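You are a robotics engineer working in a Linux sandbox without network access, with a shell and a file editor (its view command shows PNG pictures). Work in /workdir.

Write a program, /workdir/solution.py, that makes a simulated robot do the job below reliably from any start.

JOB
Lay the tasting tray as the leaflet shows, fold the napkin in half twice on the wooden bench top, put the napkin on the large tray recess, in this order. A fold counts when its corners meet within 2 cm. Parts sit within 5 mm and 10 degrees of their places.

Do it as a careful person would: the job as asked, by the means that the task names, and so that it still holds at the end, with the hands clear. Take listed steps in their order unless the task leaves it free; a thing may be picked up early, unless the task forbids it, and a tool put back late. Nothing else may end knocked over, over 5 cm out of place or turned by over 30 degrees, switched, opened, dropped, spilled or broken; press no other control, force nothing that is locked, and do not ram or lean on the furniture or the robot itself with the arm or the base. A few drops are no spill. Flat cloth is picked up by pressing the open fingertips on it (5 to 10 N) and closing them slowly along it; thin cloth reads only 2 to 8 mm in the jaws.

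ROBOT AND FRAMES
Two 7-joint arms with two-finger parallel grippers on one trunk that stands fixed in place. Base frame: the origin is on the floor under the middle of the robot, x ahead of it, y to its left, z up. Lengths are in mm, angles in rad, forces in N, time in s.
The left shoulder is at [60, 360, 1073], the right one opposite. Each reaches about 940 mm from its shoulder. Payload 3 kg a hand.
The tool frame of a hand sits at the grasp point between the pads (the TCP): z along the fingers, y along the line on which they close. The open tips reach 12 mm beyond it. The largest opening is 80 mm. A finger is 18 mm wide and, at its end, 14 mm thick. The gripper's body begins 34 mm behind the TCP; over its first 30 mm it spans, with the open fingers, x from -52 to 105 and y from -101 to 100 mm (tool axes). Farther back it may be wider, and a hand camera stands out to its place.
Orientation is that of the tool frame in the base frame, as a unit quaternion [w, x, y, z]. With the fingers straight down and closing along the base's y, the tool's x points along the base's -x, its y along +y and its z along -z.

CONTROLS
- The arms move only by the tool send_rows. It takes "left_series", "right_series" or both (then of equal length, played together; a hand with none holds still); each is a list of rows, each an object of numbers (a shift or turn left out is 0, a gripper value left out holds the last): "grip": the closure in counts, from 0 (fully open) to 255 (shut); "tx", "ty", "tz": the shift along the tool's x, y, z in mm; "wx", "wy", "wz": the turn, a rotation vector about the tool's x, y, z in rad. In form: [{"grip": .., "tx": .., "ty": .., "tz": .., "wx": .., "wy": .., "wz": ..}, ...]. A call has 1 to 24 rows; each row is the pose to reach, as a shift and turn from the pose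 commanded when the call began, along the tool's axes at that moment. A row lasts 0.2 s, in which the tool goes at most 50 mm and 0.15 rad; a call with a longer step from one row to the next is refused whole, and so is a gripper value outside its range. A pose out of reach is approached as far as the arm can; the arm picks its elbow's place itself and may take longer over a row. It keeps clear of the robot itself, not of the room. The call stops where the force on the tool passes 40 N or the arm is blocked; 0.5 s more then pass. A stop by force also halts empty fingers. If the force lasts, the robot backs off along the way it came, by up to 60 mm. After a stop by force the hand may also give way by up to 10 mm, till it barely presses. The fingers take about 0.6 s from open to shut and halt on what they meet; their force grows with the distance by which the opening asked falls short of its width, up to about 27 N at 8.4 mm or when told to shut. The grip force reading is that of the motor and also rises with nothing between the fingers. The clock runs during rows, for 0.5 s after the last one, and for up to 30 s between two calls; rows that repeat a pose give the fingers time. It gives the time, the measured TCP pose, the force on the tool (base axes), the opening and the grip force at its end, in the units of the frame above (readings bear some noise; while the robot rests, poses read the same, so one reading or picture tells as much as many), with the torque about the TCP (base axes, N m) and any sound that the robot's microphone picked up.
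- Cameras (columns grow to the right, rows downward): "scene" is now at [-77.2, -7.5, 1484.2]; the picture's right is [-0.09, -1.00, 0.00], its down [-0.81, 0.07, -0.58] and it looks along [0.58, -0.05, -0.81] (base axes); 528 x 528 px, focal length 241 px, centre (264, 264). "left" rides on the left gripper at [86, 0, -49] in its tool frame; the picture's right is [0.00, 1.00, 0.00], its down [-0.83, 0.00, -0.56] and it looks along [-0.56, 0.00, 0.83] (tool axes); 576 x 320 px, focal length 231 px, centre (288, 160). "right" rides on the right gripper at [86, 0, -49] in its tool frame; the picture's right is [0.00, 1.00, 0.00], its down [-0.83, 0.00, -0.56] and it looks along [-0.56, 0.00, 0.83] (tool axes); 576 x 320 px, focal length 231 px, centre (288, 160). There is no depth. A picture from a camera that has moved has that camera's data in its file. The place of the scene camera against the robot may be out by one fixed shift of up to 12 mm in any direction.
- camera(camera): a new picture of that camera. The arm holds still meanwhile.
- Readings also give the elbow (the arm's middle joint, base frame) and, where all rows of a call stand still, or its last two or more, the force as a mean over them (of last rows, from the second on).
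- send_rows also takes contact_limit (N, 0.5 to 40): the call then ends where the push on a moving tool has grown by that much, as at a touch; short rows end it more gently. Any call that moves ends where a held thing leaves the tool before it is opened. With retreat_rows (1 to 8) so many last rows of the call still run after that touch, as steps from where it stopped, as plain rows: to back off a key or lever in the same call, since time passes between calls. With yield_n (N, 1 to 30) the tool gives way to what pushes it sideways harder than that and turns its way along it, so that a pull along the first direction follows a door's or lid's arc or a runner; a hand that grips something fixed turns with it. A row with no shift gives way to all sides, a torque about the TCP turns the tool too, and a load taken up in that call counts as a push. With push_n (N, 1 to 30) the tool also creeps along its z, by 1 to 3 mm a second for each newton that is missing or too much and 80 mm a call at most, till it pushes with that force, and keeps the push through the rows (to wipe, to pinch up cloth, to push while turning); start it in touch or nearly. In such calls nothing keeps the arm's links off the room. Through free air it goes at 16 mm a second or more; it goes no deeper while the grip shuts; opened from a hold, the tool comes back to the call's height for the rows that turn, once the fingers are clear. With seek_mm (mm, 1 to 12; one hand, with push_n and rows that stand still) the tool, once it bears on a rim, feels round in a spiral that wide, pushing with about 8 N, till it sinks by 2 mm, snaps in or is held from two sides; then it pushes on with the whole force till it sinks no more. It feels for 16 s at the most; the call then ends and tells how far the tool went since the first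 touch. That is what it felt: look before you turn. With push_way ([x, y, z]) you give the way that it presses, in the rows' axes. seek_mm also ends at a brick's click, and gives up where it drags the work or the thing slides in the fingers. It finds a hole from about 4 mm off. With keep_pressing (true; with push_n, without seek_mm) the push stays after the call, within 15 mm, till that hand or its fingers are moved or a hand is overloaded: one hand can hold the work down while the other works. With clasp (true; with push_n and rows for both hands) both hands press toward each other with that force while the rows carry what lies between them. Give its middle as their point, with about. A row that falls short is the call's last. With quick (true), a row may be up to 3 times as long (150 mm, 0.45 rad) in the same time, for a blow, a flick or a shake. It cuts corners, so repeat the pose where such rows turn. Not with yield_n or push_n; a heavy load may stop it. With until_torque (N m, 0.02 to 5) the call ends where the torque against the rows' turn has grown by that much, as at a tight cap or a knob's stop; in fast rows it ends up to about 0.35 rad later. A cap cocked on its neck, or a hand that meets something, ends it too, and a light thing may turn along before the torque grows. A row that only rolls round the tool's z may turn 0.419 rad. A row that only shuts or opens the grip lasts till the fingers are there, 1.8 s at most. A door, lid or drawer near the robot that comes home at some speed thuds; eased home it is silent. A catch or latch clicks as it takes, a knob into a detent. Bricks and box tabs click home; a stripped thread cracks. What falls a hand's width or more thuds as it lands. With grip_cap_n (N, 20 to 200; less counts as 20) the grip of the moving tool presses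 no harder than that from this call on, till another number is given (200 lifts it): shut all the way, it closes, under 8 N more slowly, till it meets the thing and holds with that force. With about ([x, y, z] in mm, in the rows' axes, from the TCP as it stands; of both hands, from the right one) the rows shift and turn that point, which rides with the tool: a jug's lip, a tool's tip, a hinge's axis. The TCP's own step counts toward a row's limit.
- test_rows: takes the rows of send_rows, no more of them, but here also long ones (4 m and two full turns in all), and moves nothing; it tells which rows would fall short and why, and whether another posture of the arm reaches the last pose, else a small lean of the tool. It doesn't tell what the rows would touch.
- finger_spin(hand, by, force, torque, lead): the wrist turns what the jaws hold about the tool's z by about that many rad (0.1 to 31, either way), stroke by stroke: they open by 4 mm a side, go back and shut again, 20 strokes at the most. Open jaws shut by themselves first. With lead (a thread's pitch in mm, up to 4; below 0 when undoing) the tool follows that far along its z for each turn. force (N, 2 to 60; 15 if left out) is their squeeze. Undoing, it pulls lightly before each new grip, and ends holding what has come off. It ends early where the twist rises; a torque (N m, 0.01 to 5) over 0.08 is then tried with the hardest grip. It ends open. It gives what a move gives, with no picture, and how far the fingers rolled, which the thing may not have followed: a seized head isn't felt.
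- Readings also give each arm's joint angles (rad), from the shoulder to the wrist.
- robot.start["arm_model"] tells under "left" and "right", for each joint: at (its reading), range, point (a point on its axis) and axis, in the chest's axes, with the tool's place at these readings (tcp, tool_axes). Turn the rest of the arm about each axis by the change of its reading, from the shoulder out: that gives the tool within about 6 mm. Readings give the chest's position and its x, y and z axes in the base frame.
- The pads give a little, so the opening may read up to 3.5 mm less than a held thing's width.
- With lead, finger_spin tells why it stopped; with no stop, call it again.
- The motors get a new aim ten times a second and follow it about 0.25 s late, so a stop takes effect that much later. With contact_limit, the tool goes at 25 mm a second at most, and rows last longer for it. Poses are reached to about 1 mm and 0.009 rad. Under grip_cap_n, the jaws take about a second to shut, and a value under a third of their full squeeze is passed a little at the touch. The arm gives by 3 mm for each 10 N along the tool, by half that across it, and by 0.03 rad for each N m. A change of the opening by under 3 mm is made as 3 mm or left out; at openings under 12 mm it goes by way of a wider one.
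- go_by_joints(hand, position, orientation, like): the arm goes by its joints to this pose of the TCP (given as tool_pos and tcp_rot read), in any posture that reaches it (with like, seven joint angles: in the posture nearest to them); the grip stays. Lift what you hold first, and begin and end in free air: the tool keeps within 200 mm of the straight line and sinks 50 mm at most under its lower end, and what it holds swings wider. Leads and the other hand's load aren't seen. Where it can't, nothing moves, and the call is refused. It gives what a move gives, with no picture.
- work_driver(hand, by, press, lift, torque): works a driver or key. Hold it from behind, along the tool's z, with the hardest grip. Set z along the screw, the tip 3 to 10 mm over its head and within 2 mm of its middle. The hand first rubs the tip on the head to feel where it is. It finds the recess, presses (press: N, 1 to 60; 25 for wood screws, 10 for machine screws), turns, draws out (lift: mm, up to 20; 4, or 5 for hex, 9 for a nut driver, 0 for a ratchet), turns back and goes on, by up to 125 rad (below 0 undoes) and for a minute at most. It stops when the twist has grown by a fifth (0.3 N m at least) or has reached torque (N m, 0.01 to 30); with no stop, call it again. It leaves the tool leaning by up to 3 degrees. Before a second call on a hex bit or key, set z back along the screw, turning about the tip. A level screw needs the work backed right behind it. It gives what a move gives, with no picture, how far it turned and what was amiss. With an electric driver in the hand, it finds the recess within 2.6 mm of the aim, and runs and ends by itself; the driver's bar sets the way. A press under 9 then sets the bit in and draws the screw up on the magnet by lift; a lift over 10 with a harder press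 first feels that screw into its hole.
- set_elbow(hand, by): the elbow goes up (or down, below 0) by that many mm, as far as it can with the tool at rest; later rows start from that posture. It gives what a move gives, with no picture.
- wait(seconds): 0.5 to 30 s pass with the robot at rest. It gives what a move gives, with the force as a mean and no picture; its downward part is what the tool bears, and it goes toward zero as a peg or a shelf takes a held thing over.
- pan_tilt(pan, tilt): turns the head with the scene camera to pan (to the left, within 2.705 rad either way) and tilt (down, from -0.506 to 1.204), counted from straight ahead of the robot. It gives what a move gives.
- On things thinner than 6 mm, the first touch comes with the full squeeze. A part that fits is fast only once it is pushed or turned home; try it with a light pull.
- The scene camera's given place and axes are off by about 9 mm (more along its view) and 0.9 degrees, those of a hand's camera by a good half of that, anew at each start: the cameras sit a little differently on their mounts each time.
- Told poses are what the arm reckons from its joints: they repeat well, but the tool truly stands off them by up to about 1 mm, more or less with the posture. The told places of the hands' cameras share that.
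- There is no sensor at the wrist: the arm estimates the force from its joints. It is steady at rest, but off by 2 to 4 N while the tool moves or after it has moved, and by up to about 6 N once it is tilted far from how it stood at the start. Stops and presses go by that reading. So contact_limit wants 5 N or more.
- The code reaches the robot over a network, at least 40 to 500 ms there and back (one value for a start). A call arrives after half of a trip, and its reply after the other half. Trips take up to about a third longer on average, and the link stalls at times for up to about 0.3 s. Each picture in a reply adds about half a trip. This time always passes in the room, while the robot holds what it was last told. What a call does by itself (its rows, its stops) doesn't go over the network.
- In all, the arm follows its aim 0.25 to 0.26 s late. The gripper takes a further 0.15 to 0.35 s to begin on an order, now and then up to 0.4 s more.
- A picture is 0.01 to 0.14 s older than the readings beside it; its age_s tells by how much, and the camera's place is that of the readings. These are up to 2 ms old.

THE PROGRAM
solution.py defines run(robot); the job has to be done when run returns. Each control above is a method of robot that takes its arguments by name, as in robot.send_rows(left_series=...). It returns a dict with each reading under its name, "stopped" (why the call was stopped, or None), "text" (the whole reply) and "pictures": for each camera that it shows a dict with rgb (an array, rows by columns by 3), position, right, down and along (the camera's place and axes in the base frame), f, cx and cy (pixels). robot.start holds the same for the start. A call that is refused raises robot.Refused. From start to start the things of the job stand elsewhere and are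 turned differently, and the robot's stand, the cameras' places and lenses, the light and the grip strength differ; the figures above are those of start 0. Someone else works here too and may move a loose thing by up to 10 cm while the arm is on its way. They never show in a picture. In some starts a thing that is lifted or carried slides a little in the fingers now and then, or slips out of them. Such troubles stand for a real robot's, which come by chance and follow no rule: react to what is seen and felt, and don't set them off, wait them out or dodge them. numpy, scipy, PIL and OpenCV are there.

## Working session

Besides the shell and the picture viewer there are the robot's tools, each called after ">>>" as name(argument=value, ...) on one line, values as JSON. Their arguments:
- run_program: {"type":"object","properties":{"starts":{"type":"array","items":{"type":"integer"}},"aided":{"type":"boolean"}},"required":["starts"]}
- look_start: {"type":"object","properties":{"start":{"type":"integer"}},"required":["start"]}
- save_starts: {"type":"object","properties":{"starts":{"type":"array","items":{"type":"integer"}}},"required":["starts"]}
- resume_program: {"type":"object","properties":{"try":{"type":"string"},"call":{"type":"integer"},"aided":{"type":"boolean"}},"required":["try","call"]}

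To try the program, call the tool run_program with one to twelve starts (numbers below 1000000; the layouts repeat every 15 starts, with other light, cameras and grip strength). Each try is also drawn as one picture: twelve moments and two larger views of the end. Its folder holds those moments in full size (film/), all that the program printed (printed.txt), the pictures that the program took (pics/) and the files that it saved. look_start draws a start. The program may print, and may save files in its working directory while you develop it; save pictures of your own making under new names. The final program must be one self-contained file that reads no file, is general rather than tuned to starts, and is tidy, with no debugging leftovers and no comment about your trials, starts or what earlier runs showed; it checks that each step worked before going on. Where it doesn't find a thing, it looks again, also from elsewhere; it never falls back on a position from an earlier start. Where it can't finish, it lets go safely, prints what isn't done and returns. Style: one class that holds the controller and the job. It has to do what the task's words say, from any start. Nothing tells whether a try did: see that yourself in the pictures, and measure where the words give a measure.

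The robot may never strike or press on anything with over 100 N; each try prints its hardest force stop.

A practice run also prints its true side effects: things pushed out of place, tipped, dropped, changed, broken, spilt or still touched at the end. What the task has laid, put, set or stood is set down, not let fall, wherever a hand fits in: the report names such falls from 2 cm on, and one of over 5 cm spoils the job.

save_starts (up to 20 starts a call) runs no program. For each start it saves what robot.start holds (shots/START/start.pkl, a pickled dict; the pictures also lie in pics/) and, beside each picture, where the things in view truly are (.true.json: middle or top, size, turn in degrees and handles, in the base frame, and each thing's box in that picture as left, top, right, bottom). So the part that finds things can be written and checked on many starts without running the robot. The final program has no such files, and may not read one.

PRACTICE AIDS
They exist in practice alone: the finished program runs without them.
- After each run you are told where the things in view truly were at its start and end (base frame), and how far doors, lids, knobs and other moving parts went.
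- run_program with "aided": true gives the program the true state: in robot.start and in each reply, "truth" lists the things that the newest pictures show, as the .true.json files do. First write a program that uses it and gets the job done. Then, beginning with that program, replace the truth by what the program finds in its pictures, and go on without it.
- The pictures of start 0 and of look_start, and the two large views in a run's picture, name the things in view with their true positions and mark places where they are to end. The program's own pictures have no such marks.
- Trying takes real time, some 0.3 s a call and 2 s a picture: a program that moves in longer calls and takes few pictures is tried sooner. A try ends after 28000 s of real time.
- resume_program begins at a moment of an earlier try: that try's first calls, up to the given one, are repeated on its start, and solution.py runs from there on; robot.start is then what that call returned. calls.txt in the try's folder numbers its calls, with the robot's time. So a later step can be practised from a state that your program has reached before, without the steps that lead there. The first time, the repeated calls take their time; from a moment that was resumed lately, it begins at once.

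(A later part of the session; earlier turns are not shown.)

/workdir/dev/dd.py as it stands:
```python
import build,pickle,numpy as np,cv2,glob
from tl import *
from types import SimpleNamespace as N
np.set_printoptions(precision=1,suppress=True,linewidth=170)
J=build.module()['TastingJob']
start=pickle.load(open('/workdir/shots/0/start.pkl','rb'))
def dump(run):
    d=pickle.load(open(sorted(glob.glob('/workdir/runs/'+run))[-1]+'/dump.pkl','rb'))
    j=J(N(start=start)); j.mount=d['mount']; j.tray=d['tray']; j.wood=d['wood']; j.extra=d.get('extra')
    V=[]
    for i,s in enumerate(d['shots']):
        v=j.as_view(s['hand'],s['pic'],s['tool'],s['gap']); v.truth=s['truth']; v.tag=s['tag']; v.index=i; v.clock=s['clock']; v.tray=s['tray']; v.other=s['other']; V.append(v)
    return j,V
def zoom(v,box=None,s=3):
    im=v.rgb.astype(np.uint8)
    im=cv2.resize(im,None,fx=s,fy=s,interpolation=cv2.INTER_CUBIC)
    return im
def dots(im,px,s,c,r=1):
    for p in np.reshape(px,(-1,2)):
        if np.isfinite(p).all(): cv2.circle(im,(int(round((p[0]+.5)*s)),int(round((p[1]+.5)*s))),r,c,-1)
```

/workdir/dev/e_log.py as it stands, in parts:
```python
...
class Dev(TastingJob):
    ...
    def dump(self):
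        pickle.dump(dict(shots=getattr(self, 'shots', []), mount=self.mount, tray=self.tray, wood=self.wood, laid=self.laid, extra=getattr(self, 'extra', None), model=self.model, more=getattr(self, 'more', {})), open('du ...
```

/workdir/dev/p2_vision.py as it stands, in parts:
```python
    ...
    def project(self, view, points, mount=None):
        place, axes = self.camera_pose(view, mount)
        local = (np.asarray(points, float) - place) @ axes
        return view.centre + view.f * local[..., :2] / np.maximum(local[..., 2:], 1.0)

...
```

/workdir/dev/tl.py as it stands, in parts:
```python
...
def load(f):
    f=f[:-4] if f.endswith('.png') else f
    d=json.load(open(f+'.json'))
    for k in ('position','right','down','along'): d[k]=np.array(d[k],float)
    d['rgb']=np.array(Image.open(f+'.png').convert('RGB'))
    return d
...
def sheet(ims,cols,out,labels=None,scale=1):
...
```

```bash
cd /workdir/dev; cat p5_lay.py
```

```text
    # ------------------------------------------------------------------ looking round

    def calibrate(self):
        """Finds the tray and measures on it how the two hand cameras sit on their mounts."""
        self.take_turn("right")
        hollows = list(self.HOLLOWS)
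        found = []
        for camera in ((630, -220, 1070), (600, -60, 1070), (640, -400, 1070), (560, -220, 1120)):
            rot = self.facing(0, -15)
            if self.travel("right", np.array(camera) - rot @ self.CAMERA_IN_TOOL, rot):
                view = self.shoot("right")
                found += [(*self.search_tray(view, height), view) for height in (720, 750, 780)]
                if max(match for _, match, _ in found) > 0.62:
                    break
        tray, match, view = max(found, key=lambda entry: entry[1], default=(None, 0, None))
        if match < 0.45:
            raise self.Trouble("the tray is not in sight")
        views = [view]
        tray, _ = self.fit_tray(views, tray, hollows, "right", (8, 4))
        for spot, distance, yaw, pitch in (((-50, -90), 210, 0, -15), ((-20, -90), 200, 80, 0),
                                           ((-20, -90), 190, 0, 5), ((-20, -90), 200, -80, 0)):
            view = self.look_at("right", self.from_tray((*spot, 0), tray), distance, yaw, pitch, (0, 10, 20))
            if view is not None:
                views.append(view)
                tray, _ = self.fit_tray(views, tray, hollows, "right", (10, 5, 3))
        tray, share = self.fit_tray(views, tray, hollows, "right", (4, 2), pads=True)
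        if share < 0.7:
            raise self.Trouble("the tray could not be measured")
        self.tray = tray
        self.learn_wood(views[0])
        self.take_turn("left")
        others = []
        for spot, distance, yaw, pitch in (((-60, 330), 340, 0, -15), ((-30, 150), 290, -30, 12),
                                           ((-40, 170), 230, -70, 10)):
            view = self.look_at("left", self.from_tray((*spot, 0)), distance, yaw, pitch, (0, 8, 16, 24))
            if view is not None:
                others.append(view)
                self.fit_tray(views + others, tray, hollows, "left", (10, 6, 3))
        if not others:
            raise self.Trouble("the left hand cannot look at the tray")
        self.fit_tray(views + others, tray, hollows, "left", (4, 2), pads=True)
        self.learn_wood(others[0])
        for view in views + others:
            view.clear = self.clear_of_fingers(view)
        return [views[0], others[0]]

    def free_hollows(self):
        return [name for name in self.HOLLOWS if name not in self.laid]

    def move_tray(self, tray):
        """Enters a new place of the tray, which takes along what has been laid on it."""
        tray = np.r_[tray[:2], self.tray[2], tray[3]]
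        for part in self.laid.values():
            part.place = self.from_tray(self.to_tray(part.place), tray)
            part.rot = self.turn("z", tray[3] - self.tray[3]) @ part.rot
        self.tray = tray

    def track_tray(self, view):
        """Updates the tray's pose from a picture; tells whether the tray is about where it was."""
        tray, share = self.fit_tray([view], self.tray, self.free_hollows(), reaches=(7, 3, 2))
        if share > 0.6 and np.linalg.norm(tray[:2] - self.tray[:2]) < 12 and abs(tray[3] - self.tray[3]) < 3:
            self.move_tray(tray)
            return True
        return False

    def refind_tray(self, hand="right"):
        """Looks for the tray afresh, in case it has been moved."""
        spot, yaw = ((-40, -20, 0), 0) if hand == "right" else ((-30, 150, 0), -30)
        for distance, pitch in ((330, -12), (300, 0)) if hand == "right" else ((290, 12), (340, 20)):
            view = self.look_at(hand, self.from_tray(spot), distance, yaw, pitch, (0, 10, 20))
            if view is None:
                continue
            if self.track_tray(view):
                return
            tray, match = self.search_tray(view, self.tray[2])
            tray, share = self.fit_tray([view], tray, self.free_hollows(), reaches=(8, 4, 2))
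            if match > 0.4 and share > 0.6:
                self.move_tray(tray)
                return
        raise self.Trouble("the tray is not in sight")

    def tray_has_moved(self):
        """Has the left hand look for the tray while the right one is busy."""
        before = self.tray
        self.refind_tray("left")
        self.park("left")
        return np.abs(self.tray - before).max() > 3

    def nearer_hand(self, point):
        return "left" if point[1] > 20 else "right"

    def note_parts(self, view):
        """Enters the loose cakes and forks that a picture shows."""
        for name in self.CAKES:
            cake = None if name in self.laid else self.find_cake(view, name)
            if cake is not None and (name not in self.loose or cake.support > self.loose[name].support
                                     or np.linalg.norm(cake.place - self.loose[name].place) > 20):
                self.loose[name] = cake
        slots = [slot for slot in ("inner fork", "outer fork") if slot not in self.laid]
        forks = [fork for fork in self.find_forks(view) if not self.is_laid(fork)]
        known = [self.loose[slot] for slot in slots if slot in self.loose]
        forks += [old for old in known if all(np.linalg.norm(old.place - new.place) > 15 for new in forks)]
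        self.loose.update(zip(slots, forks))

    def is_laid(self, part):
        return any(np.linalg.norm(part.place - other.place) < 12 for other in self.laid.values())

    def search_for(self, slot):
        """Looks over the bench, from one place after another, until the part for this slot is found."""
        last = self.loose.pop(slot, None)
        spots = [self.from_tray((x, y, 0)) for x, y in ((-150, 380), (-150, 150), (-150, -120), (-20, 380),
                                                        (-20, -60), (-150, 520), (-220, 250), (-220, -120))]
        if last is not None:
            spots = [last.place] + sorted(spots, key=lambda spot: np.linalg.norm(spot - last.place))
        elif slot != "card":
            spots.sort(key=lambda spot: abs(spot[1] - self.tray[1] + (100 if "fork" in slot else -150)))
        for spot in spots:
            hand = self.nearer_hand(spot)
            self.take_turn(hand)
            spot = np.r_[spot[:2], self.bench + 20]
            view = self.look_at(hand, spot, 270, 0, 10 if slot == "card" else -12, (0, 10, 20))
            if view is None:
                continue
            if slot == "card":
                card = self.find_card(view, spot, 190)
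                self.loose.update({slot: card} if card is not None else {})
            else:
                self.note_parts(view)
            if slot in self.loose:
                return
        raise self.Trouble(f"the {slot} is not in sight")

    def spot_part(self, view, part):
        """The same part in a new picture, wherever near its last place it now is, or None."""
        if part.kind == "cake":
            return self.find_cake(view, part.name, part.place)
        if part.kind == "card":
            return self.find_card(view, part.place)
        forks = [fork for fork in self.find_forks(view) if not self.is_laid(fork)]
        fork = min(forks, key=lambda fork: np.linalg.norm(fork.place - part.place), default=None)
        if fork is not None and not fork.sure and fork.rot[:, 0] @ part.rot[:, 0] < -0.8:
            fork.rot = fork.rot @ self.turn("z", 180)
        return fork

    LYING_SLACK = {"cake": np.array([8, 8, 5, 7, 7, 20.0]), "fork": np.array([8, 8, 4, 0.3, 4, 20.0]),
                   "card": np.array([8, 8, 3, 0.5, 0.5, 20.0])}

    def inspect(self, slot):
        """Measures a loose part from close by, from two sides."""
        for _ in range(3):
            if slot not in self.loose:
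                self.search_for(slot)
            part = self.loose[slot]
            hand = self.nearer_hand(part.place)
            self.take_turn(hand)
            if part.kind == "card":
                angles = [(self.heading(part.rot[:, 0]) + yaw, 5) for yaw in (-25, 25, 0)]
            else:
                angles = ((-45, -8), (45, -8), (-100, -5), (100, -5), (0, -25))
            sightings = []
            for count, (yaw, pitch) in enumerate(angles):
                view = self.look_at(hand, part.place, 182, yaw, pitch, (0, 12, 24))
                seen = None if view is None else self.spot_part(view, part)
                if seen is not None:
                    sightings = (sightings if np.linalg.norm(seen.place - part.place) < 12 else []) + [(seen, view)]
                    part = self.loose[slot] = max(sightings, key=lambda sighting: sighting[0].support)[0]
                if sum(seen.support > 0.65 for seen, _ in sightings) >= 2 or (count >= 2 and not sightings):
                    break
            views = [view for _, view in sorted(sightings, key=lambda sighting: -sighting[0].support)]
            if len(views) >= 2:
                self.loose[slot] = self.fit_part(part, views[:2], self.LYING_SLACK[part.kind], frame=part.rot)
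                return self.loose[slot]
            if not views:
                self.search_for(slot)
        if slot in self.loose and views:
            return self.loose[slot]
        raise self.Trouble(f"the {slot} could not be measured")

    # ------------------------------------------------------------------ planning a grasp

    def surface_points(self, part):
        half = np.array(self.SHAPES[part.kind][0]) - (0.7 if part.kind == "cake" else 0)
        axes = [np.linspace(-h, h, 2 + int(h / 2.5)) for h in half]
        return part.place + np.array(list(itertools.product(*axes))) @ part.rot.T

    def obstacles(self, without=None, rim=True):
        """Points on all that a hand must keep clear of: the other parts, the leaflet and the tray's rim."""
        parts = [part for slot, part in {**self.loose, **self.laid}.items() if slot != without]
        fixed = [(135 + 0.55 * z, y, z) for z in range(0, 260, 20) for y in range(-150, 451, 20)]
        if rim:
            fixed += [(x, y, 5.0) for x in (-106, 106) for y in range(-210, 211, 6)]
            fixed += [(x, y, 5.0) for y in (-209, 209) for x in range(-108, 109, 6)]
        return np.concatenate([self.from_tray(fixed)] + [self.surface_points(part) for part in parts])

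    def holds(self, part):
        """The ways to hold a part, as (cost, TCP in the part's frame, tool orientation in the part's frame)."""
        if part.kind == "cake":
            options = [(0.25 * z, (0, 0, 6 + z), yaw, pitch) for z in (0, 4, 8, 12) for yaw in (0, 90, 180, 270)
                       for pitch in (0, 8, 16, 24, -8, -16, -24)]
        elif part.kind == "fork":
            options = [(0.05 * abs(x - 26) + yaw / 90, (x, 0, 9.5), yaw, pitch) for x in (33, 29, 27.5, 26, 24.5, 23, 16, 8, 0)
                       for yaw in (0, 180) for pitch in (0, 8, -8)]
        else:
            options = [(0.2 * z, (0, 0, 10 + z), yaw, pitch) for z in (0, 6, 12) for yaw in (90, -90)
                       for pitch in (0, 8, 16, 24, -8, -16, -24)]
        return [(cost + abs(pitch) / 8, np.array(spot, float), self.facing(yaw, pitch)) for cost, spot, yaw, pitch in options]

    @staticmethod
    def tool_for(place, rot, hold):
        """The tool's pose when a part that is held so has this pose."""
        return place + rot @ hold[0], rot @ hold[1]

    WIDTH = {"cake": 41.5, "fork": 11.5, "card": 1.2}
    RELEASE_GAP = {"cake": 48.0, "fork": 16.0, "card": 14.0}
    # The room kept under a carried part, and the height of the plate that it may have to pass.
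    HEADROOM = {"cake": 22.0, "fork": 15.0, "card": 22.0}
    PLATE = 6.5

    def seat(self, slot):
        """The pose of a part that sits in its hollow."""
        kind = "cake" if slot in self.CAKES else slot.split()[-1]
        x, y = self.HOLLOWS[slot][:2]
        part = self.new_part("fork" if kind == "fork" else slot,
                             self.from_tray((x - (27 if kind == "fork" else 0), y, self.STANCE[kind])), self.tray[3])
        return part

    def leaning_card(self, lean, shift):
        """The card's pose when it leans toward the robot on the near edge of its foot, at the slot's near wall."""
        x, y, half, _ = self.HOLLOWS["card"]
        pivot = (x - half + 0.4 + self.TRAY_DEPTH * np.tan(np.radians(lean)) + shift, y, 0.0)
        rot = self.turn("z", self.tray[3]) @ self.turn("y", -lean)
        return self.from_tray(pivot) + rot @ np.array([4.3, 0, self.STANCE["card"]]), rot

    def goals(self, slot, relay):
        """Where a part may be put down, as (cost, place, orientation, lean): its seat, or else
        a spot in the large recess that both hands reach."""
        seat = self.seat(slot)
        if relay:
            spots = ((0, 102),) if seat.kind == "fork" else ((-70, 60), (-70, 100), (-70, 140))
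            return [(abs(yaw) / 60 + y / 15, self.from_tray((x, y, self.STANCE[seat.kind])), self.turn("z", yaw), 0)
                    for x, y in spots for yaw in (range(-180, 180, 30) if seat.kind != "card" else (0, 25, -25))]
        if seat.kind == "card":
            return [((lean - 17) / 4, seat.place, seat.rot, lean) for lean in (17, 21, 25)]
        return [(0.0, seat.place, seat.rot @ self.turn("z", yaw), 0)
                for yaw in ((0, 90, 180, 270) if seat.kind == "cake" else (0,))]

    def reaches(self, hand, place, rot, lift):
        """The joint angles at a pose, if the hand can also rise from there; else None."""
        angles = self.posture(hand, place, rot)
        if angles is None or self.posture(hand, place + lift * self.UP, rot, angles) is None:
            return None
        return angles

    def plan_move(self, slot, hand, relay):
        """The best way for a hand to pick a part up and put it down, or None."""
        part = self.loose[slot]
        tilted = part.kind != "card" and part.rot[2, 2] < np.cos(np.radians(4.5))
        rot = part.rot if tilted else self.turn("z", self.heading(part.rot[:, 0]))
        others, beside_goal = self.obstacles(slot), self.obstacles(slot, rim=False)
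        width = self.WIDTH[part.kind]
        stands = [(0.0, part.place, rot, (5, 8, 14, 22))]
        if part.kind == "card":
            # Far out, the fingers can only come at a slant; they then tip the card onto the near edge of its foot.
            heel, tipped = np.array([4.3, 0, self.STANCE["card"]]), rot @ self.turn("y", -17)
            stands.append((12.0, part.place + (tipped - rot) @ heel, tipped, (46,)))
        options = []
        for (effort, middle, rot, extras), (cost, *hold) in itertools.product(stands, self.holds(part)):
            place, frame = self.tool_for(middle, rot, hold)
            if place[2] - self.hand_depth(frame, boxes=slice(0, 2)) < self.bench + 12:
                continue
            rooms = {width + extra: min(self.clearance(place, frame, width + extra, others), 6) for extra in extras}
            gap = max(rooms, key=lambda gap: rooms[gap] + gap / 6 if rooms[gap] > 0 else -gap)
< truncated lines 273-340 >
...eld_part(self, hand, part, hold):
        """A part with the pose that it has if it is still held so."""
        place, frame = self.pose(hand)
        rot = frame @ hold[1].T
        return Record(**{**vars(part), "place": place - rot @ hold[0], "rot": rot})

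    def relief(self, without):
        """A function that gives the height of what stands at or close beside points, apart from one part."""
        cell, low = 2.0, np.array([-420.0, -480.0])
        cells = self.grid(low, (200, 800), cell, 0.0)[..., :2]
        heights = np.where((np.abs(cells) < self.TRAY_HALF).all(-1), self.TRAY_DEPTH, self.PLATE - self.TRAY_BASE)

        def indices(points):
            found = ((self.to_tray(points)[..., :2] - low) / cell).round().astype(int)
            return tuple(np.moveaxis(np.clip(found, 0, np.array(heights.shape) - 1), -1, 0))

        points = self.obstacles(without, rim=False)
        np.maximum.at(heights, indices(points), points[:, 2] - self.tray[2])
        heights = cv2.dilate(heights, cv2.getStructuringElement(cv2.MORPH_ELLIPSE, (9, 9))) + self.tray[2]
        return lambda points: heights[indices(points)]

    def underside(self, part, hold):
        """Points under the hand and under the part that it holds (tool frame), and the room that each needs."""
        hand = [(x, y, high[2]) for low, high in self.hand_boxes(self.WIDTH[part.kind])
                for x in np.linspace(low[0], high[0], 2 + int((high[0] - low[0]) / 12))
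                for y in np.linspace(low[1], high[1], 2 + int((high[1] - low[1]) / 12))]
        shape = (self.surface_points(part) - part.place) @ part.rot
        shape = np.unique(shape[:, :2].round(), axis=0)
        if part.kind == "fork":
            shape = np.r_[shape[::2], shape[::2] + [54, 0]]
        held = (np.c_[shape, np.full(len(shape), -self.STANCE[part.kind])] - hold[0]) @ hold[1]
        return np.r_[hand, held], np.r_[np.full(len(hand), 3.0), np.full(len(held), self.HEADROOM[part.kind])]

    def turning(self, hand, place, rot):
        """Orientations from the hand's present one to another, the way round that the wrist allows."""
        frame, wrist = self.pose(hand)[1], self.posture(hand, place, rot)
        change = self.heading(rot[:, 1]) - self.heading(frame[:, 1])
        expected = 0.0 if wrist is None else np.degrees(wrist[6] - self.joints(hand)[6]) * self.WRIST_SENSE[hand]
        change = expected + self.wrap(change - expected)
        rest = Rotation.from_matrix((self.turn("z", change) @ frame).T @ rot).as_rotvec()
        return [self.turn("z", t * change) @ frame @ cv2.Rodrigues(t * rest)[0]
                for t in np.linspace(0, 1, 2 + int(abs(change) / 12))]

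    def route(self, slot, hand, hold, place, rot):
        """The lowest way for a held part to a pose of the tool: to a spot with room to turn, then in from one side."""
        part, (here, frame) = self.loose[slot], self.pose(hand)
        relief, (points, room) = self.relief(slot), self.underside(part, hold)
        upright = self.turn("z", self.heading((rot @ hold[1].T)[:, 0])) @ hold[1]
        turns = self.turning(hand, place, rot if part.kind != "card" else upright)

        def leg(start, end, rots):
            spots = np.linspace(start, end, max(len(rots), 2 + int(np.linalg.norm((end - start)[:2]) / 10)))
            rots = np.array([rots[int(t)] for t in np.linspace(0.5, len(rots) - 0.5, len(spots))])
            offsets = np.einsum("kij,nj->kni", rots, points)
            needs = (relief(spots[:, None] + offsets) + room - offsets[..., 2]).max(1)
            return [(np.r_[spot[:2], need], rot) for spot, need, rot in zip(spots, needs, rots)]

        def within_reach(way):
            return all(self.posture(hand, *way[k]) is not None for k in {0, len(way) // 2, -1})

        goal, lean = self.to_tray(place), Rotation.from_matrix(turns[-1].T @ rot).as_rotvec()
        leaning = [turns[-1] @ cv2.Rodrigues(t * lean)[0] for t in np.linspace(0, 1, 6)]
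        pivots = [here] + [self.from_tray((x, y, 0)) for x in (-215, -165, -45, 0)
                           for y in (goal[1], goal[1] - 75, 60, 110, self.to_tray(here)[1])]
        outs = [leg(here, pivot, turns[:1]) + spin for pivot in pivots if within_reach(spin := leg(pivot, pivot, turns))]
        ways = [leg(here, place, turns + leaning)]
        for shift in ((0, 0, 0), (-60, 0, 0), (-150, 0, 0), (0, -70, 0), (0, 80, 0), (0, 125, 0), (-20, 125, 0)):
            entry = self.from_tray(goal + shift)
            for before, after in [(leaning, leaning[-1:])] + [(leaning[:1], leaning)] * (part.kind == "card"):
                last = leg(entry, place, after)
                if within_reach(last):
                    ways += [out + leg(out[-1][0], entry, before) + last for out in outs]

        def cost(way):
            heights = np.array([spot[2] for spot, _ in way]) - self.bench - hold[0][2] - self.STANCE[part.kind]
            slants = [1 - (turned @ hold[1].T)[2, 2] for _, turned in way]
            return heights.max() + np.sum(heights + 10) / 120 + 6 * np.sum(slants)

        ways.sort(key=cost)
        return next((way for way in ways[:25] if all(self.posture(hand, *pose) is not None for pose in way[::4])), ways[0])

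    def carry(self, slot, hand, hold, place, rot):
        """Carries a held part to a pose of the tool, close over what is under it so that it cannot fall far."""
        part, (here, frame) = self.loose[slot], self.pose(hand)
        way = self.route(slot, hand, hold, place, rot)
        heights = ndimage.maximum_filter1d([spot[2] for spot, _ in way[:-1]] + [max(place[2], way[-1][0][2])], 5)
        poses = [(np.r_[spot[:2], height], turned) for (spot, turned), height in zip(way, heights)]
        poses = [((here + poses[0][0]) / 2, frame)] + poses[:-1:2] + poses[-1:]
        for first in range(0, len(poses), 10):
            if not self.follow({hand: poses[first:first + 10]}, step=30) or not self.holding(hand, part):
                raise self.Trouble(f"the {part.name} did not get to its place in the fingers")

    def fork_hold(self, view, part, hold):
        """How a fork lies in the fingers by the hand's own picture, as it may have slid along them."""
        place, frame = view.tool
        held = self.held_part(view.hand, part, hold)
        fits = [self.fit_part(Record(**{**vars(held), "place": held.place + shift * held.rot[:, 0]}), [view],
                              np.array([8, 0.3, 0.5, 0.2, 1, 0.3]), (4, 2), held.rot) for shift in range(-36, 37, 9)]
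        fit = max(fits, key=lambda fit: self.overlap(view, fit))
        slide = (fit.place - held.place) @ held.rot[:, 0]
        return hold if abs(slide) < 3 or fit.support < 0.5 else (hold[0] - [slide, 0, 0], hold[1])

    def overlap(self, view, part):
        """How well a part's shape covers the pixels of its colour."""
        mask = np.zeros(view.clear.shape, np.float32)
        pixels = self.project(view, part.place + self.hull_points(part.kind) @ part.rot.T)
        cv2.fillConvexPoly(mask, cv2.convexHull(np.round(pixels).astype(np.int32)), 1.0)
        return float(np.sum(mask * view.clear * (self.likeness(view, part.name) - 0.4)))

    def put_down(self, slot, hand, plan, relay):
        """Carries a held part to its goal, sets it down there and lets go."""
        part = self.loose[slot]
        turned = self.turn("z", self.tray[3]).T @ plan.goal[1]
        hover = self.HEADROOM[part.kind] + (5 if part.kind != "card" else 10)

        def target(lift):
            if plan.lean:
                place, rot = self.leaning_card(plan.lean, 2.5)
            else:
                place = plan.goal[0] if relay else self.seat(slot).place
                rot = self.turn("z", self.tray[3]) @ turned
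            return self.tool_for(place + lift * rot[:, 2], rot, plan.hold)

        self.carry(slot, hand, plan.hold, *target(hover))
        for _ in range(3):
            view = self.shoot(hand)
            if not self.holding(hand, part):
                raise self.Trouble(f"the {part.name} slipped out of the fingers")
            if not self.track_tray(view) and not relay and self.tray_has_moved():
                self.carry(slot, hand, plan.hold, *target(hover))
                view = self.shoot(hand)
                self.track_tray(view)
            if part.kind == "fork":
                plan.hold = self.fork_hold(view, part, plan.hold)
            if not relay and self.clearance(*target(0), self.WIDTH[part.kind], self.obstacles(slot, rim=False)) < -2:
                return self.put_aside(slot, hand, plan)
            self.settle(hand, *target(hover), within=0.4)
            self.line(hand, *target(1.0 if part.kind == "fork" else -0.5), step=1.3, contact_limit=7)
            here, frame = self.pose(hand)
            upright = self.held_part(hand, part, plan.hold).rot[:, 2]
            early = (here - target(0)[0]) @ upright - (3.0 if plan.lean else 0.0)
            if early < 5.5 or part.kind == "fork":
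                break
            # It touched down too soon: it has slid out along the fingers.
            plan.hold = (plan.hold[0] + (early + 1) * plan.hold[1][:, 2] / plan.hold[1][2, 2], plan.hold[1])
            hover = 9
            self.line(hand, here + hover * upright, frame, step=4)
        if plan.lean:
            # The foot's far edge rests on the slot's far rim: drawn back to the near wall, it drops in.
            here = here + self.turn("z", self.tray[3]) @ [-4.0, 0, 0.3]
            self.line(hand, here, frame, step=0.8)
            self.line(hand, here - 4.5 * upright, frame, step=0.6, contact_limit=7)
        self.set_gap(hand, self.RELEASE_GAP[part.kind])
        here, frame = self.pose(hand)
        self.loose[slot] = self.held_part(hand, part, plan.hold)
        if plan.lean:
            self.loose[slot] = self.seat(slot)
            here = self.tool_for(self.seat(slot).place, self.seat(slot).rot, plan.hold)[0]
            self.line(hand, here, frame, step=3)
        self.line(hand, here + 35 * self.UP, frame, step=8)
        self.line(hand, here + 60 * self.UP, frame)
        return not relay

    def put_aside(self, slot, hand, plan):
        """Sets a part that cannot be seated as it is held down in the large recess, to be taken afresh."""
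        part = self.seat(slot)
        plan.goal, plan.lean = (self.from_tray((-35, 60, self.STANCE[part.kind])), plan.goal[1]), 0
        return self.put_down(slot, hand, plan, True)

    def look_at_seat(self, place, pitch, distance):
        views = [self.look_at("right", place, distance, yaw, pitch, (0, 12, 24)) for yaw in (-25, 25)]
        views = [view for view in views if view is not None]
        if not views or not self.track_tray(views[-1]):
            self.refind_tray()
        return views

    def measure_seated(self, slot, views):
        """A part fitted to the pictures at its hollow, and whether it sits in it."""
        seat = self.seat(slot)
        slack = np.array([8, 8, 2, 8, 8, 10.0]) if seat.kind != "fork" else np.array([8, 8, 3, 1, 6, 10.0])
        part = self.fit_part(seat, views, slack, (6, 3, 2, 2))
        top = self.SHAPES[seat.kind][0][2] * (part.rot[:, 2] - self.UP) * (seat.kind == "cake")
        off = (part.place + top - seat.place) @ seat.rot
        askew = np.degrees(Rotation.from_matrix(seat.rot.T @ part.rot).magnitude())
        seen = part.support > 0.45 or (part.kind == "cake" and part.pearls == len(views) > 0)
        return part, bool(seen and np.abs(off[:2]).max() < 3.1 and abs(off[2]) < 2.5 and askew < 5.5)

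    def check_seated(self, slot):
        """Looks whether a part sits in its hollow, and enters it as laid or loose."""
        self.laid[slot] = self.seat(slot)
        views = self.look_at_seat(self.seat(slot).place, *((12, 190) if slot == "card" else (-5, 170)))
        part, sits = self.measure_seated(slot, views)
        del self.laid[slot]
        self.loose.pop(slot, None)
        (self.laid if sits else self.loose)[slot] = part
        return sits

    def check_tray(self):
        """Looks over all that has been laid, and lays again what no longer sits in its hollow."""
        self.take_turn("right")
        views = self.look_at_seat(self.from_tray((-10, -110, 20)), 5, 235)
        for slot in list(self.laid):
            if not self.measure_seated(slot, views)[1] and not self.check_seated(slot):
                self.lay(slot)

    def let_go(self, hand):
        """Sets down whatever the hand still holds, opens it and lifts it clear."""
        here, frame = self.pose(hand)
        if self.state[hand + "_grasp_force"] > 5 and self.gap(hand) > 0.5:
            self.line(hand, np.r_[here[:2], self.bench + self.hand_depth(frame) + 1], frame, step=5, contact_limit=7)
        self.set_gap(hand, min(self.gap(hand) + 14, 80))
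        here, frame = self.pose(hand)
        self.line(hand, np.r_[here[:2], max(here[2], self.bench + 130)], frame, step=20)
        self.set_gap(hand, 80)

    def lay(self, slot):
        """Brings one part into its hollow, by way of the large recess where one grasp will not do."""
        for _ in range(7):
            self.inspect(slot)
            options = [(self.plan_move(slot, "right", False), "right", False)]
            if options[0][0] is None or options[0][0].tight:
                options += [(self.plan_move(slot, hand, True), hand, True) for hand in self.HANDS]
            options = [option for option in options if option[0] is not None]
            if not options:
                raise self.Trouble(f"the {slot} is out of reach")
            plan, hand, relay = min(options, key=lambda option: (option[0].tight, option[2], option[0].cost))
            if not self.pick(slot, hand, plan):
                continue
            try:
                if self.put_down(slot, hand, plan, relay) and self.check_seated(slot):
                    return
            except self.Trouble:
                self.loose[slot] = self.held_part(hand, self.loose[slot], plan.hold)
                self.let_go(hand)
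                self.take_turn("right")
                self.refind_tray()
        raise self.Trouble(f"the {slot} does not sit in its place")

    def lay_tray(self, views):
        """The leaflet's steps: the four cakes, the card, the two forks."""
        for view in views:
            self.note_parts(view)
        for slot in self.CAKES + ("card",):
            if slot not in self.loose:
                self.search_for(slot)
        while cakes := [name for name in self.CAKES if name not in self.laid]:
            plans = {name: self.plan_move(name, "right", False) for name in cakes if name in self.loose}
            # Those at the back go first, as they are not to be carried over the others.
            self.lay(min(cakes, key=lambda name: (plans[name].cost if plans.get(name) else 20) - self.HOLLOWS[name][0] / 12))
        for slot in ("card", "inner fork", "outer fork"):
            self.lay(slot)
        self.check_tray()
```

```bash
cd /workdir/dev; sed -n 272,341p p5_lay.py; cat p4_parts.py; sed -n 1,30p p3_tray.py
```

```text
            gap = max(rooms, key=lambda gap: rooms[gap] + gap / 6 if rooms[gap] > 0 else -gap)
            room = rooms[gap]
            cost += effort + 0.5 * (6 - room) + (10 if room < 0 else 0) + (3 if gap < width + 6 else 0)
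            for extra, there, turned, lean in self.goals(slot, relay):
                end, end_frame = self.tool_for(there, turned, hold)
                end_frame = self.turn(turned[:, 1], -lean) @ end_frame
                if part.kind == "cake" and not relay:
                    extra += abs(self.heading(-end_frame[:, 0])) / 60
                if part.kind == "fork" and not relay:
                    extra += max(3 - self.clearance(end, end_frame, self.RELEASE_GAP["fork"], beside_goal), 0)
                options.append(Record(cost=cost + extra, hold=hold, pick=(place, frame), gap=gap, tight=room < 0,
                                      goal=(there, turned), lean=lean, end=(end, end_frame)))
        postures = {}

        def posture(pose, lift):
            key = np.round(np.r_[pose[0], pose[1].ravel()], 2).tobytes()
            if key not in postures:
                postures[key] = self.reaches(hand, *pose, lift)
            return postures[key]

        for plan in sorted((plan for plan in options if plan.cost < 35), key=lambda plan: plan.cost):
            first = posture(plan.pick, 70)
            if first is None or self.clearance(*plan.end, self.RELEASE_GAP[part.kind], beside_goal) < -0.5:
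                continue
            last = posture(plan.end, 45)
            if last is not None and abs(last[6] - first[6]) < 3.9:
                return plan
        return None

    # ------------------------------------------------------------------ picking and placing

    def holding(self, hand, part):
        return abs(self.gap(hand) - self.WIDTH[part.kind] + 1) < 4.5 and self.state[hand + "_grasp_force"] > 5

    def between_fingers(self, rot):
        """The steepest way up that runs between the fingers."""
        return self.unit(self.UP - rot[2, 1] * rot[:, 1])

    def pick(self, slot, hand, plan):
        """Takes hold of a part; tells whether it was still there and is now in the fingers."""
        part = self.loose[slot]
        place, rot = plan.pick
        up = self.between_fingers(rot)
        self.take_turn(hand)
        self.set_gap(hand, 80)
        if not self.travel(hand, place + 70 * up, rot):
            return False
        view = self.shoot(hand)
        if part.kind != "card":
            seen = self.fit_part(part, [view], self.LYING_SLACK[part.kind] * [1, 1, 0.1, 0.1, 0.1, 1], (4, 2))
            if (seen.support < 0.4 and not seen.pearls) or np.linalg.norm(seen.place - part.place) > 3.5:
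                return False
            place = place + (seen.place - part.place) / 2
        self.follow({hand: [(place + 50 * up, rot, plan.gap), (place + 45 * up, rot, plan.gap)]})
        self.settle(hand, place + 45 * up, rot)
        if not self.line(hand, place, rot, step=2.5, contact_limit=8) and self.pose(hand)[0][2] > place[2] + 4.5:
            self.line(hand, place + 70 * up, rot)
            return False
        self.set_gap(hand, 0, grip_cap_n=20)
        self.call("wait", seconds=0.5)
        if not self.holding(hand, part):
            self.set_gap(hand, plan.gap)
            self.line(hand, place + 70 * up, rot)
            return False
        here, frame = self.pose(hand)
        plan.hold = (plan.hold[0] + plan.hold[1] @ (frame.T @ (here - place) * [1, 0, 1]), plan.hold[1])
        return True

    def held_part(self, hand, part, hold):
        """A part with the pose that it has if it is still held so."""
    # ------------------------------------------------------------------ colours

    @staticmethod
    def chroma(rgb):
        logs = np.log(rgb + 4.0)
        return np.stack([logs[..., 0] - logs[..., 1], logs[..., 2] - logs[..., 1]], -1)

    def bench_samples(self, view):
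        """Colours of the bench around the tray, most of which are bare wood."""
        points = self.grid((-230, -220), (170, 580), 6, -self.TRAY_BASE).reshape(-1, 3)
        pixels = self.project(view, self.from_tray(points[(np.abs(points[:, :2]) > self.TRAY_HALF + 8).any(1)]))
        return self.sample(view.smooth, pixels)[self.sample(view.clear, pixels) > 0.99]

    def learn_wood(self, view):
        """Takes the bench's wood as the reference that cancels this camera's colour cast."""
        tints = self.chroma(self.bench_samples(view))
        tints = tints[tints[:, 0] - tints[:, 1] > 0.25]
        tint = np.median(tints, 0)
        for _ in range(5):
            tint = tints[np.linalg.norm(tints - tint, axis=1) < 0.08].mean(0)
        self.wood[view.hand] = tint

    def tones(self, view):
        """Three images that are zero on lit wood: rosy (against green), cool (against warm) and light."""
        if not hasattr(view, "tones"):
            tint = self.chroma(view.smooth) - self.wood[view.hand]
            rosy, cool = tint @ [0.85, 0.5], tint @ [-0.5, 0.85]
            light = np.log(view.smooth[..., 1] + 4.0)
            woody = (np.abs(rosy) < 0.035) & (np.abs(cool) < 0.08)
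            light -= np.percentile(light[woody] if woody.sum() > 2000 else light, 60)
            view.tones = np.stack([rosy, cool, light], -1).astype(np.float32)
        return view.tones

    def likeness(self, view, name):
        """An image that is one where the colour is that of the named thing, and zero where it is not."""
        rosy, cool, light = np.moveaxis(self.tones(view), -1, 0)

        def ramp(values, none, full):
            return np.clip((values - none) / (full - none), 0, 1)

        if name in ("lemon", "pistachio"):
            yellow = np.maximum(ramp(rosy - 0.3 * cool, -0.27, -0.21), ramp(view.smooth[..., 0], 245, 252))
            return ramp(rosy, -0.07, -0.16) * ramp(cool, 0.24, 0.14) * (yellow if name == "lemon" else 1 - yellow)
        if name == "raspberry":
            return ramp(rosy, 0.1, 0.21) * ramp(cool, 0.45, 0.35) * ramp(cool - 0.15 * light, -0.02, 0.08)
        if name == "chocolate":
            return ramp(light, -0.05, -0.4) * ramp(rosy, 0.01, 0.05) * ramp(rosy, 0.22, 0.17) * ramp(cool, 0.36, 0.28)
        if name == "card":
            return ramp(cool, 0.02, 0.16) * ramp(cool, 0.4, 0.3) * ramp(np.abs(rosy), 0.12, 0.07)
        if name == "napkin":
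            return (ramp(cool, 0.18, 0.3) * ramp(rosy, -0.04, -0.08) * ramp(rosy + 0.1 * cool, -0.3, -0.22)
                    * ramp(view.smooth[..., 0], 235, 215))
        return ramp(cool, 0.12, 0.38) * ramp(light, -0.05, -0.45) * ramp(rosy, -0.1, -0.06)

    # ------------------------------------------------------------------ finding the parts

    # Half sizes and edge radius of what is fitted: a whole cake, a fork's handle, the card's paper.
    SHAPES = {"cake": ((21.0, 21.0, 17.0), 4.0), "fork": ((38.0, 5.8, 6.0), 2.0), "card": ((0.6, 44.0, 29.3), 0.3)}
    # The height of that shape's middle above what the part stands on.
    STANCE = {"cake": 17.0, "fork": 6.0, "card": 37.7}
    CAKES = ("lemon", "raspberry", "pistachio", "chocolate")

    def new_part(self, name, place, yaw):
        kind = "cake" if name in self.CAKES else name
        return Record(name=name, kind=kind, place=np.array(place, float), rot=self.turn("z", yaw), support=0.0)

    def hull_points(self, kind):
        half, radius = self.SHAPES[kind]
        ways = self.unit([w for w in itertools.product((0, 1), repeat=3) if any(w)])
        return np.concatenate([(np.array(half) - radius + radius * ways) * signs
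                               for signs in itertools.product((-1, 1), repeat=3)])

    def outline(self, view, part):
        """Points along a part's outline in the picture (part frame), their pixels and outward normals."""
        corners = self.hull_points(part.kind)
        pixels = self.project(view, part.place + corners @ part.rot.T)
        order = cv2.convexHull(pixels.astype(np.float32), returnPoints=False).ravel()
        points, normals = [], []
        for a, b in zip(order, np.roll(order, -1)):
            count = min(int(np.linalg.norm(pixels[b] - pixels[a]) / 3), 14)
            normal = self.unit(pixels[b] - pixels[a])[::-1] * [1, -1]
            for t in (np.arange(count) + 0.5) / max(count, 1):
                points.append(corners[a] + t * (corners[b] - corners[a]))
                normals.append(normal * np.sign(normal @ (pixels[a] - pixels.mean(0))))
        points = np.array(points).reshape(-1, 3)
        return points, self.project(view, part.place + points @ part.rot.T), np.array(normals).reshape(-1, 2)

    def pearls(self, view, part):
        """The pixel of the ring of sugar pearls on a cake's top, or None."""
        patch = self.grid((-15, -15), (15.1, 15.1), 0.75, self.SHAPES["cake"][0][2] + 0.8)
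        inside = np.linalg.norm(patch[..., :2], axis=-1) < 15
        pixels = self.project(view, part.place + patch[inside] @ part.rot.T)
        white = np.log(self.sample(view.smooth[..., 2], pixels) + 10)
        white -= np.median(white)
        peak = np.percentile(white, 97)
        if peak < 0.07 or self.sample(view.clear, pixels).mean() < 0.8:
            return None
        weights = np.clip(white / peak - 0.3, 0, 0.4)
        middle = weights @ patch[inside] / weights.sum()
        spread = np.sqrt(weights @ np.sum((patch[inside] - middle) ** 2, 1) / weights.sum())
        return self.project(view, part.place + part.rot @ middle) if 4 < spread < 8 else None

    def fit_part(self, part, views, slack, reaches=(5, 3, 2), frame=None):
        """A part with its pose fitted to its outline in the pictures. slack gives how far it may well be
        shifted along, and turned about, the axes of frame. Its support is the share of the outline seen."""
        frame = np.eye(3) if frame is None else frame
        fitted = Record(**vars(part))
        values = np.zeros(6)
        top = np.array([0, 0, self.SHAPES["cake"][0][2] + 0.8])

        def posed(values):
            return part.place + frame @ values[:3], cv2.Rodrigues(frame @ np.radians(values[3:]))[0] @ part.rot

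        for index, reach in enumerate(reaches):
            edges, marks, total = [], [], 0
            for view in views:
                points, pixels, normals = self.outline(view, fitted)
                if len(points) == 0:
                    continue
                scale = max(1.0, view.f / np.linalg.norm(fitted.place - view.place) / 1.3)
                span = np.ceil(reach * scale) if index < len(reaches) - 1 else reach
                likeness = self.likeness(view, part.name)
                offsets, slopes = self.edge_offsets(view, pixels, normals, span, likeness, -1)
                good = slopes > 0.08
                if part.name == "chocolate":
                    good &= ~self.shows_tray_wood(view, pixels + 3 * normals)
                if index == len(reaches) - 1:
                    offsets, slopes = self.edge_offsets(view, pixels, normals, span, np.sqrt(view.smooth), 0)
                    good = (slopes > 0.25) & (self.sample(likeness, pixels - 3.5 * normals) > 0.25)
                total += np.sum(self.sample(view.clear, pixels + (span + 1) * normals) > 0.99)
                edges.append((view, points[good], (pixels + offsets[:, None] * normals)[good], normals[good]))
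                ring = self.pearls(view, fitted) if part.kind == "cake" else None
                if ring is not None:
                    marks.append((view, ring))

            def misses(values):
                place, rot = posed(values)
                return np.concatenate([np.zeros(0)] + [
                    np.sum((self.project(view, place + points @ rot.T) - found) * normals, 1)
                    for view, points, found, normals in edges])

            def residuals(values):
                place, rot = posed(values)
                rings = [np.tile(self.project(view, place + rot @ top) - ring, 20 if part.name == "chocolate" else 6)
                         for view, ring in marks]
                return np.concatenate([misses(values), *rings, np.tile(0.7 * values / slack, 4)])

            values = least_squares(residuals, values, loss="cauchy", f_scale=reach / 2.5, max_nfev=25).x
            fitted.place, fitted.rot = posed(values)
            fitted.support = float(np.sum(np.abs(misses(values)) < 1.3) / max(total, 15))
            fitted.pearls = len(marks)
        return fitted

    def onto_tray(self, view, place):
        """A place reckoned for a part on the bench, put right along the line of sight if it is on the tray."""
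        raised = self.on_level(view, self.project(view, place), place[2] + self.TRAY_BASE)
        return raised if (np.abs(self.to_tray(raised)[:2]) < self.TRAY_HALF).all() else place

    def bench_window(self, cell, height, near=None, reach=150):
        """Level points over the part of the bench where things may be, or around a point."""
        low, high = self.tray[:2] + [-320, -330], self.tray[:2] + [130, 640]
        if near is not None:
            low, high = np.maximum(low, near[:2] - reach), np.minimum(high, near[:2] + reach)
        return self.grid(low, high, cell, height)

    @staticmethod
    def ring_mean(image, inner, outer):
        offsets = np.arange(-int(outer), int(outer) + 1)
        distance = np.hypot(offsets[:, None], offsets[None, :])
        kernel = ((distance >= inner) & (distance <= outer)).astype(np.float32)
        return cv2.filter2D(image, -1, kernel / kernel.sum(), borderType=cv2.BORDER_CONSTANT)

    def shows_tray_wood(self, view, pixels):
        """Whether the pixels look onto the tray's dark wood, which is as brown as the chocolate cake."""
        local = self.to_tray(self.on_level(view, pixels, self.tray[2]))[..., :2]
        recess = np.array(self.HOLLOWS["napkin"])
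        return (np.abs(local) < self.TRAY_HALF + 7).all(-1) & ~(np.abs(local - recess[:2]) < recess[2:] - 7).all(-1)

    def find_cake(self, view, name, near=None):
        """The named cake in a picture, or None."""
        cell, half = 1.5, self.STANCE["cake"]
        points = self.bench_window(cell, self.bench + 2 * half + 4, near)
        pixels = self.project(view, points)
        seen = self.sample(view.clear, pixels)
        like = self.sample(self.likeness(view, name), pixels) * seen
        guesses = []
        if name == "chocolate":
            white = np.log(self.sample(view.smooth[..., 2], pixels) + 10)
            rim = self.ring_mean(white, 10.5 / cell, 16.5 / cell)
            rough = np.sqrt(np.abs(self.ring_mean(white ** 2, 10.5 / cell, 16.5 / cell) - rim ** 2))
            dots = (self.ring_mean(white, 0, 8 / cell) - rim - 2 * rough) * self.ring_mean(like, 10.5 / cell, 16 / cell)
            peak = np.unravel_index(np.argmax(dots), dots.shape)
            if dots[peak] > 0.1:
                guesses += [(points[peak], yaw) for yaw in (0, 30, 60)]
            seen = seen * ~self.shows_tray_wood(view, pixels)
        body = self.ring_mean(like * seen, 0, 19 / cell) - self.ring_mean(like * seen, 48 / cell, 54 / cell)
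        peak = np.unravel_index(np.argmax(body), body.shape)
        if body[peak] > 0.35:
            window = tuple(slice(max(k - 55, 0), k + 56) for k in peak)
            evidence = ((like - 0.4) * seen)[window].astype(np.float32)
            best = (-np.inf,)
            for yaw in range(0, 90, 10):
                corners = points[peak] - half * self.UP + self.hull_points("cake") @ self.turn("z", yaw).T
                shadow = (self.on_level(view, self.project(view, corners), points[peak][2]) - points[peak]) / cell
                kernel = np.zeros((81, 81), np.float32)
                cv2.fillConvexPoly(kernel, cv2.convexHull(np.round(shadow[:, 1::-1] + 40).astype(np.int32)), 1.0)
                scores = cv2.filter2D(evidence, -1, kernel, borderType=cv2.BORDER_CONSTANT)
                spot = np.unravel_index(np.argmax(scores), scores.shape)
                best = max(best, (scores[spot], points[window][spot], yaw), key=lambda entry: entry[0])
            guesses.append(best[1:])
        fits = [self.fit_part(self.new_part(name, top - half * self.UP, yaw), [view], np.array([8, 8, 4, 5, 5, 20]))
                for top, yaw in guesses]
        fits = [fit for fit in fits if fit.support > 0.55 or (fit.pearls and fit.support > 0.15)]
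        return max(fits, key=lambda fit: fit.support + 0.3 * fit.pearls, default=None)

    def find_forks(self, view):
        """All forks in a picture; a fork's x runs toward its tines."""
        points = self.bench_window(1.0, self.bench + 9)
        like = self.sample(self.likeness(view, "fork") * view.clear, self.project(view, points))
        blobs = cv2.morphologyEx((like > 0.45).astype(np.uint8), cv2.MORPH_OPEN, np.ones((6, 6), np.uint8))
        labels, count = ndimage.label(blobs)
        forks = []
        for label in range(1, count + 1):
            cells = points[labels == label]
            if not 450 < len(cells) < 2000:
                continue
            middle = cells.mean(0)
            way = np.linalg.svd(cells - middle, full_matrices=False)[2][0]
            reach = (cells - middle) @ way
            if not 62 < np.ptp(reach) < 98:
                continue
            fork = self.new_part("fork", self.onto_tray(view, np.r_[middle[:2], self.bench + 6]), self.heading(way))
            fork = self.fit_part(fork, [view], np.array([10, 10, 2, 0.5, 0.5, 15]))

            def metal(sign):
                neck = np.array([(sign * x, y, -2) for y in (0, -11, 11) for x in range(42, 68, 2)], float)
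                cool = self.sample(self.tones(view)[..., 1], self.project(view, fork.place + neck @ fork.rot.T))
                light = self.sample(self.tones(view)[..., 2], self.project(view, fork.place + neck @ fork.rot.T))
                both = np.stack([cool, 0.4 * light], -1).reshape(3, -1, 2)
                return np.linalg.norm(both[0] - both[1:], axis=-1).min(0).mean()

            ahead, behind = metal(1), metal(-1)
            if behind > ahead:
                fork.rot = fork.rot @ self.turn("z", 180)
            fork.sure = max(ahead, behind) > 1.6 * min(ahead, behind) + 0.02
            if fork.support > 0.5:
                forks.append(fork)
        return forks

    def find_card(self, view, near, reach=110):
        """The standing card in a picture taken from in front of it, or None; its x runs away from the reader."""
        cell = 2.0
        across, up = np.meshgrid(np.arange(-52, 52.1, cell), np.arange(-36, 36.1, cell))
        pattern = np.zeros(across.shape + (3,), np.float32)
        pattern[(np.abs(across) < 44) & (np.abs(up) < 29.3)] = (-0.01, 0.17, 0.15)
        pattern[(np.abs(across) < 44) & (up <= -29.3)] = (0.0, -0.08, -0.3)
        for y, z, tone in ((37, 3, (-0.15, -0.1, 0.05)), (-5, 3, (0.24, 0.14, -0.25)),
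                           (37, -12, (-0.2, 0.06, -0.05)), (-5, -12, (0.08, -0.02, -0.9))):
            pattern[(np.abs(across - y) < 4.1) & (np.abs(up - z) < 4.1)] = tone
        pattern = cv2.GaussianBlur(pattern, (0, 0), 0.7)
        tones = self.tones(view) * view.clear[..., None]
        window = self.bench_window(4.0, self.bench + self.STANCE["card"], near, reach)
        middle, (deep, wide) = window.mean((0, 1)), np.ptp(window[..., :2], axis=(0, 1)) / 2
        strip = np.stack(np.broadcast_arrays(0.0, np.arange(-wide - 52, wide + 52, cell)[None, :], up[:, :1]), -1)
        best = (0.0, None, None)
        for yaw in range(-48, 49, 12):
            rot = self.turn("z", yaw)
            extent = abs(deep * rot[0, 0]) + abs(wide * rot[1, 0])
            for depth in np.arange(-extent, extent, 5.0):
                points = middle + (strip + [depth, 0, 0]) @ rot.T
                if (points[0, 0] - view.place) @ rot[:, 0] < 40:
                    continue
                seen = self.sample(tones, self.project(view, points))
                scores = sum(weight * cv2.matchTemplate(np.ascontiguousarray(seen[..., k]),
                                                        np.ascontiguousarray(pattern[..., k]), cv2.TM_CCOEFF_NORMED)[0]
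                             for k, weight in enumerate((0.45, 0.3, 0.25)))
                column = int(np.argmax(scores))
                if scores[column] > best[0]:
                    best = (scores[column], points[len(up) // 2, column + across.shape[1] // 2], yaw)
        if best[0] < 0.4:
            return None
        card = self.new_part("card", self.onto_tray(view, best[1]), best[2])
        card = self.fit_part(card, [view], np.array([8, 8, 0.5, 0.3, 0.3, 15]))
        card.match = float(best[0])
        return card if card.support > 0.35 else None

    # ------------------------------------------------------------------ the tray

    # In the tray's frame, x runs to its back, y to its left, and z is zero on the floor of the hollows.
    TRAY_HALF = np.array([110.0, 212.5])
    TRAY_BASE = 8.7
    TRAY_DEPTH = 3.6
    # Each hollow's middle and half sizes, named by what the leaflet puts there.
    HOLLOWS = {"napkin": (0.0, 102.3, 102.0, 102.0),
               "lemon": (12.0, -43.0, 23.0, 23.0), "raspberry": (12.0, -109.1, 23.0, 23.0),
               "pistachio": (-58.1, -43.0, 23.0, 23.0), "chocolate": (-58.1, -109.1, 23.0, 23.0),
               "card": (78.2, -100.1, 5.3, 45.9),
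               "inner fork": (-22.0, -159.2, 66.9, 7.8), "outer fork": (-22.0, -193.3, 66.9, 7.8)}

    def from_tray(self, points, tray=None):
        tray = self.tray if tray is None else tray
        return np.asarray(points, float) @ self.turn("z", tray[3]).T + tray[:3]

    def to_tray(self, points):
        return (np.asarray(points, float) - self.tray[:3]) @ self.turn("z", self.tray[3])

    @property
    def bench(self):
        return self.tray[2] - self.TRAY_BASE

    def search_tray(self, view, height):
        """The tray's rough pose (x, y, z, yaw) in a picture, and how well it matches."""
        cell = 3.0
        middle = self.on_level(view, view.centre, height)
        points = self.grid(middle[:2] - [350, 520], middle[:2] + [400, 520], cell, height)
        pixels = self.project(view, points)
```

```bash
cd /workdir/dev; cat > t_c1.py <<'E'
import sys,re
from sv import *
ims=[];lab=[]
for name in sys.argv[1:]:
    j,V=dump(name); n=0
    for v in V:
        t=[t for t in v.truth if 'card' in t['name']]
        if t and t[0]['tilt']>50:
            p=j.project(v,np.array(t[0]['centre'],float))
            if 60<p[0]<516 and 50<p[1]<270 and n<3:
                n+=1; ims.append(np.ascontiguousarray(v.rgb[::-1,::-1]).astype(np.uint8)); lab.append('%s t%.0f %s'%(name,v.clock,v.tag[:14]))
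                if n==1: print(name,t[0])
sheet(ims,3,'/tmp/a.png',lab,1); print(len(ims))
E
python3 t_c1.py 054_start16 052_start8 042_start0 052_start11; python3 - <<'E'
import json,glob
for f in sorted(glob.glob('/workdir/shots/0/pics/*scene.true.json'))[:1]:
    for t in json.load(open(f)): print(t) if isinstance(t,dict) else None
E
```

```text
054_start16 {'name': 'flavour card', 'centre': [743.0, 20.0, 759.0], 'size': [88.0, 9.0, 67.0], 'yaw': -96.0, 'tilt': 67, 'foot_top_z': [740.0, 777.0]}
052_start8 {'name': 'flavour card', 'centre': [709.0, 49.0, 743.0], 'size': [88.0, 9.0, 67.0], 'yaw': -112.0, 'tilt': 94, 'foot_top_z': [737.0, 750.0]}
042_start0 {'name': 'flavour card', 'centre': [662.0, 173.0, 743.0], 'size': [88.0, 9.0, 67.0], 'yaw': -90.0, 'tilt': 94, 'foot_top_z': [737.0, 750.0]}
052_start11 {'name': 'flavour card', 'centre': [1175.0, -905.0, 44.0], 'size': [88.0, 9.0, 67.0], 'yaw': 176.0, 'tilt': 90, 'foot_top_z': [0.0, 88.0]}
12
```

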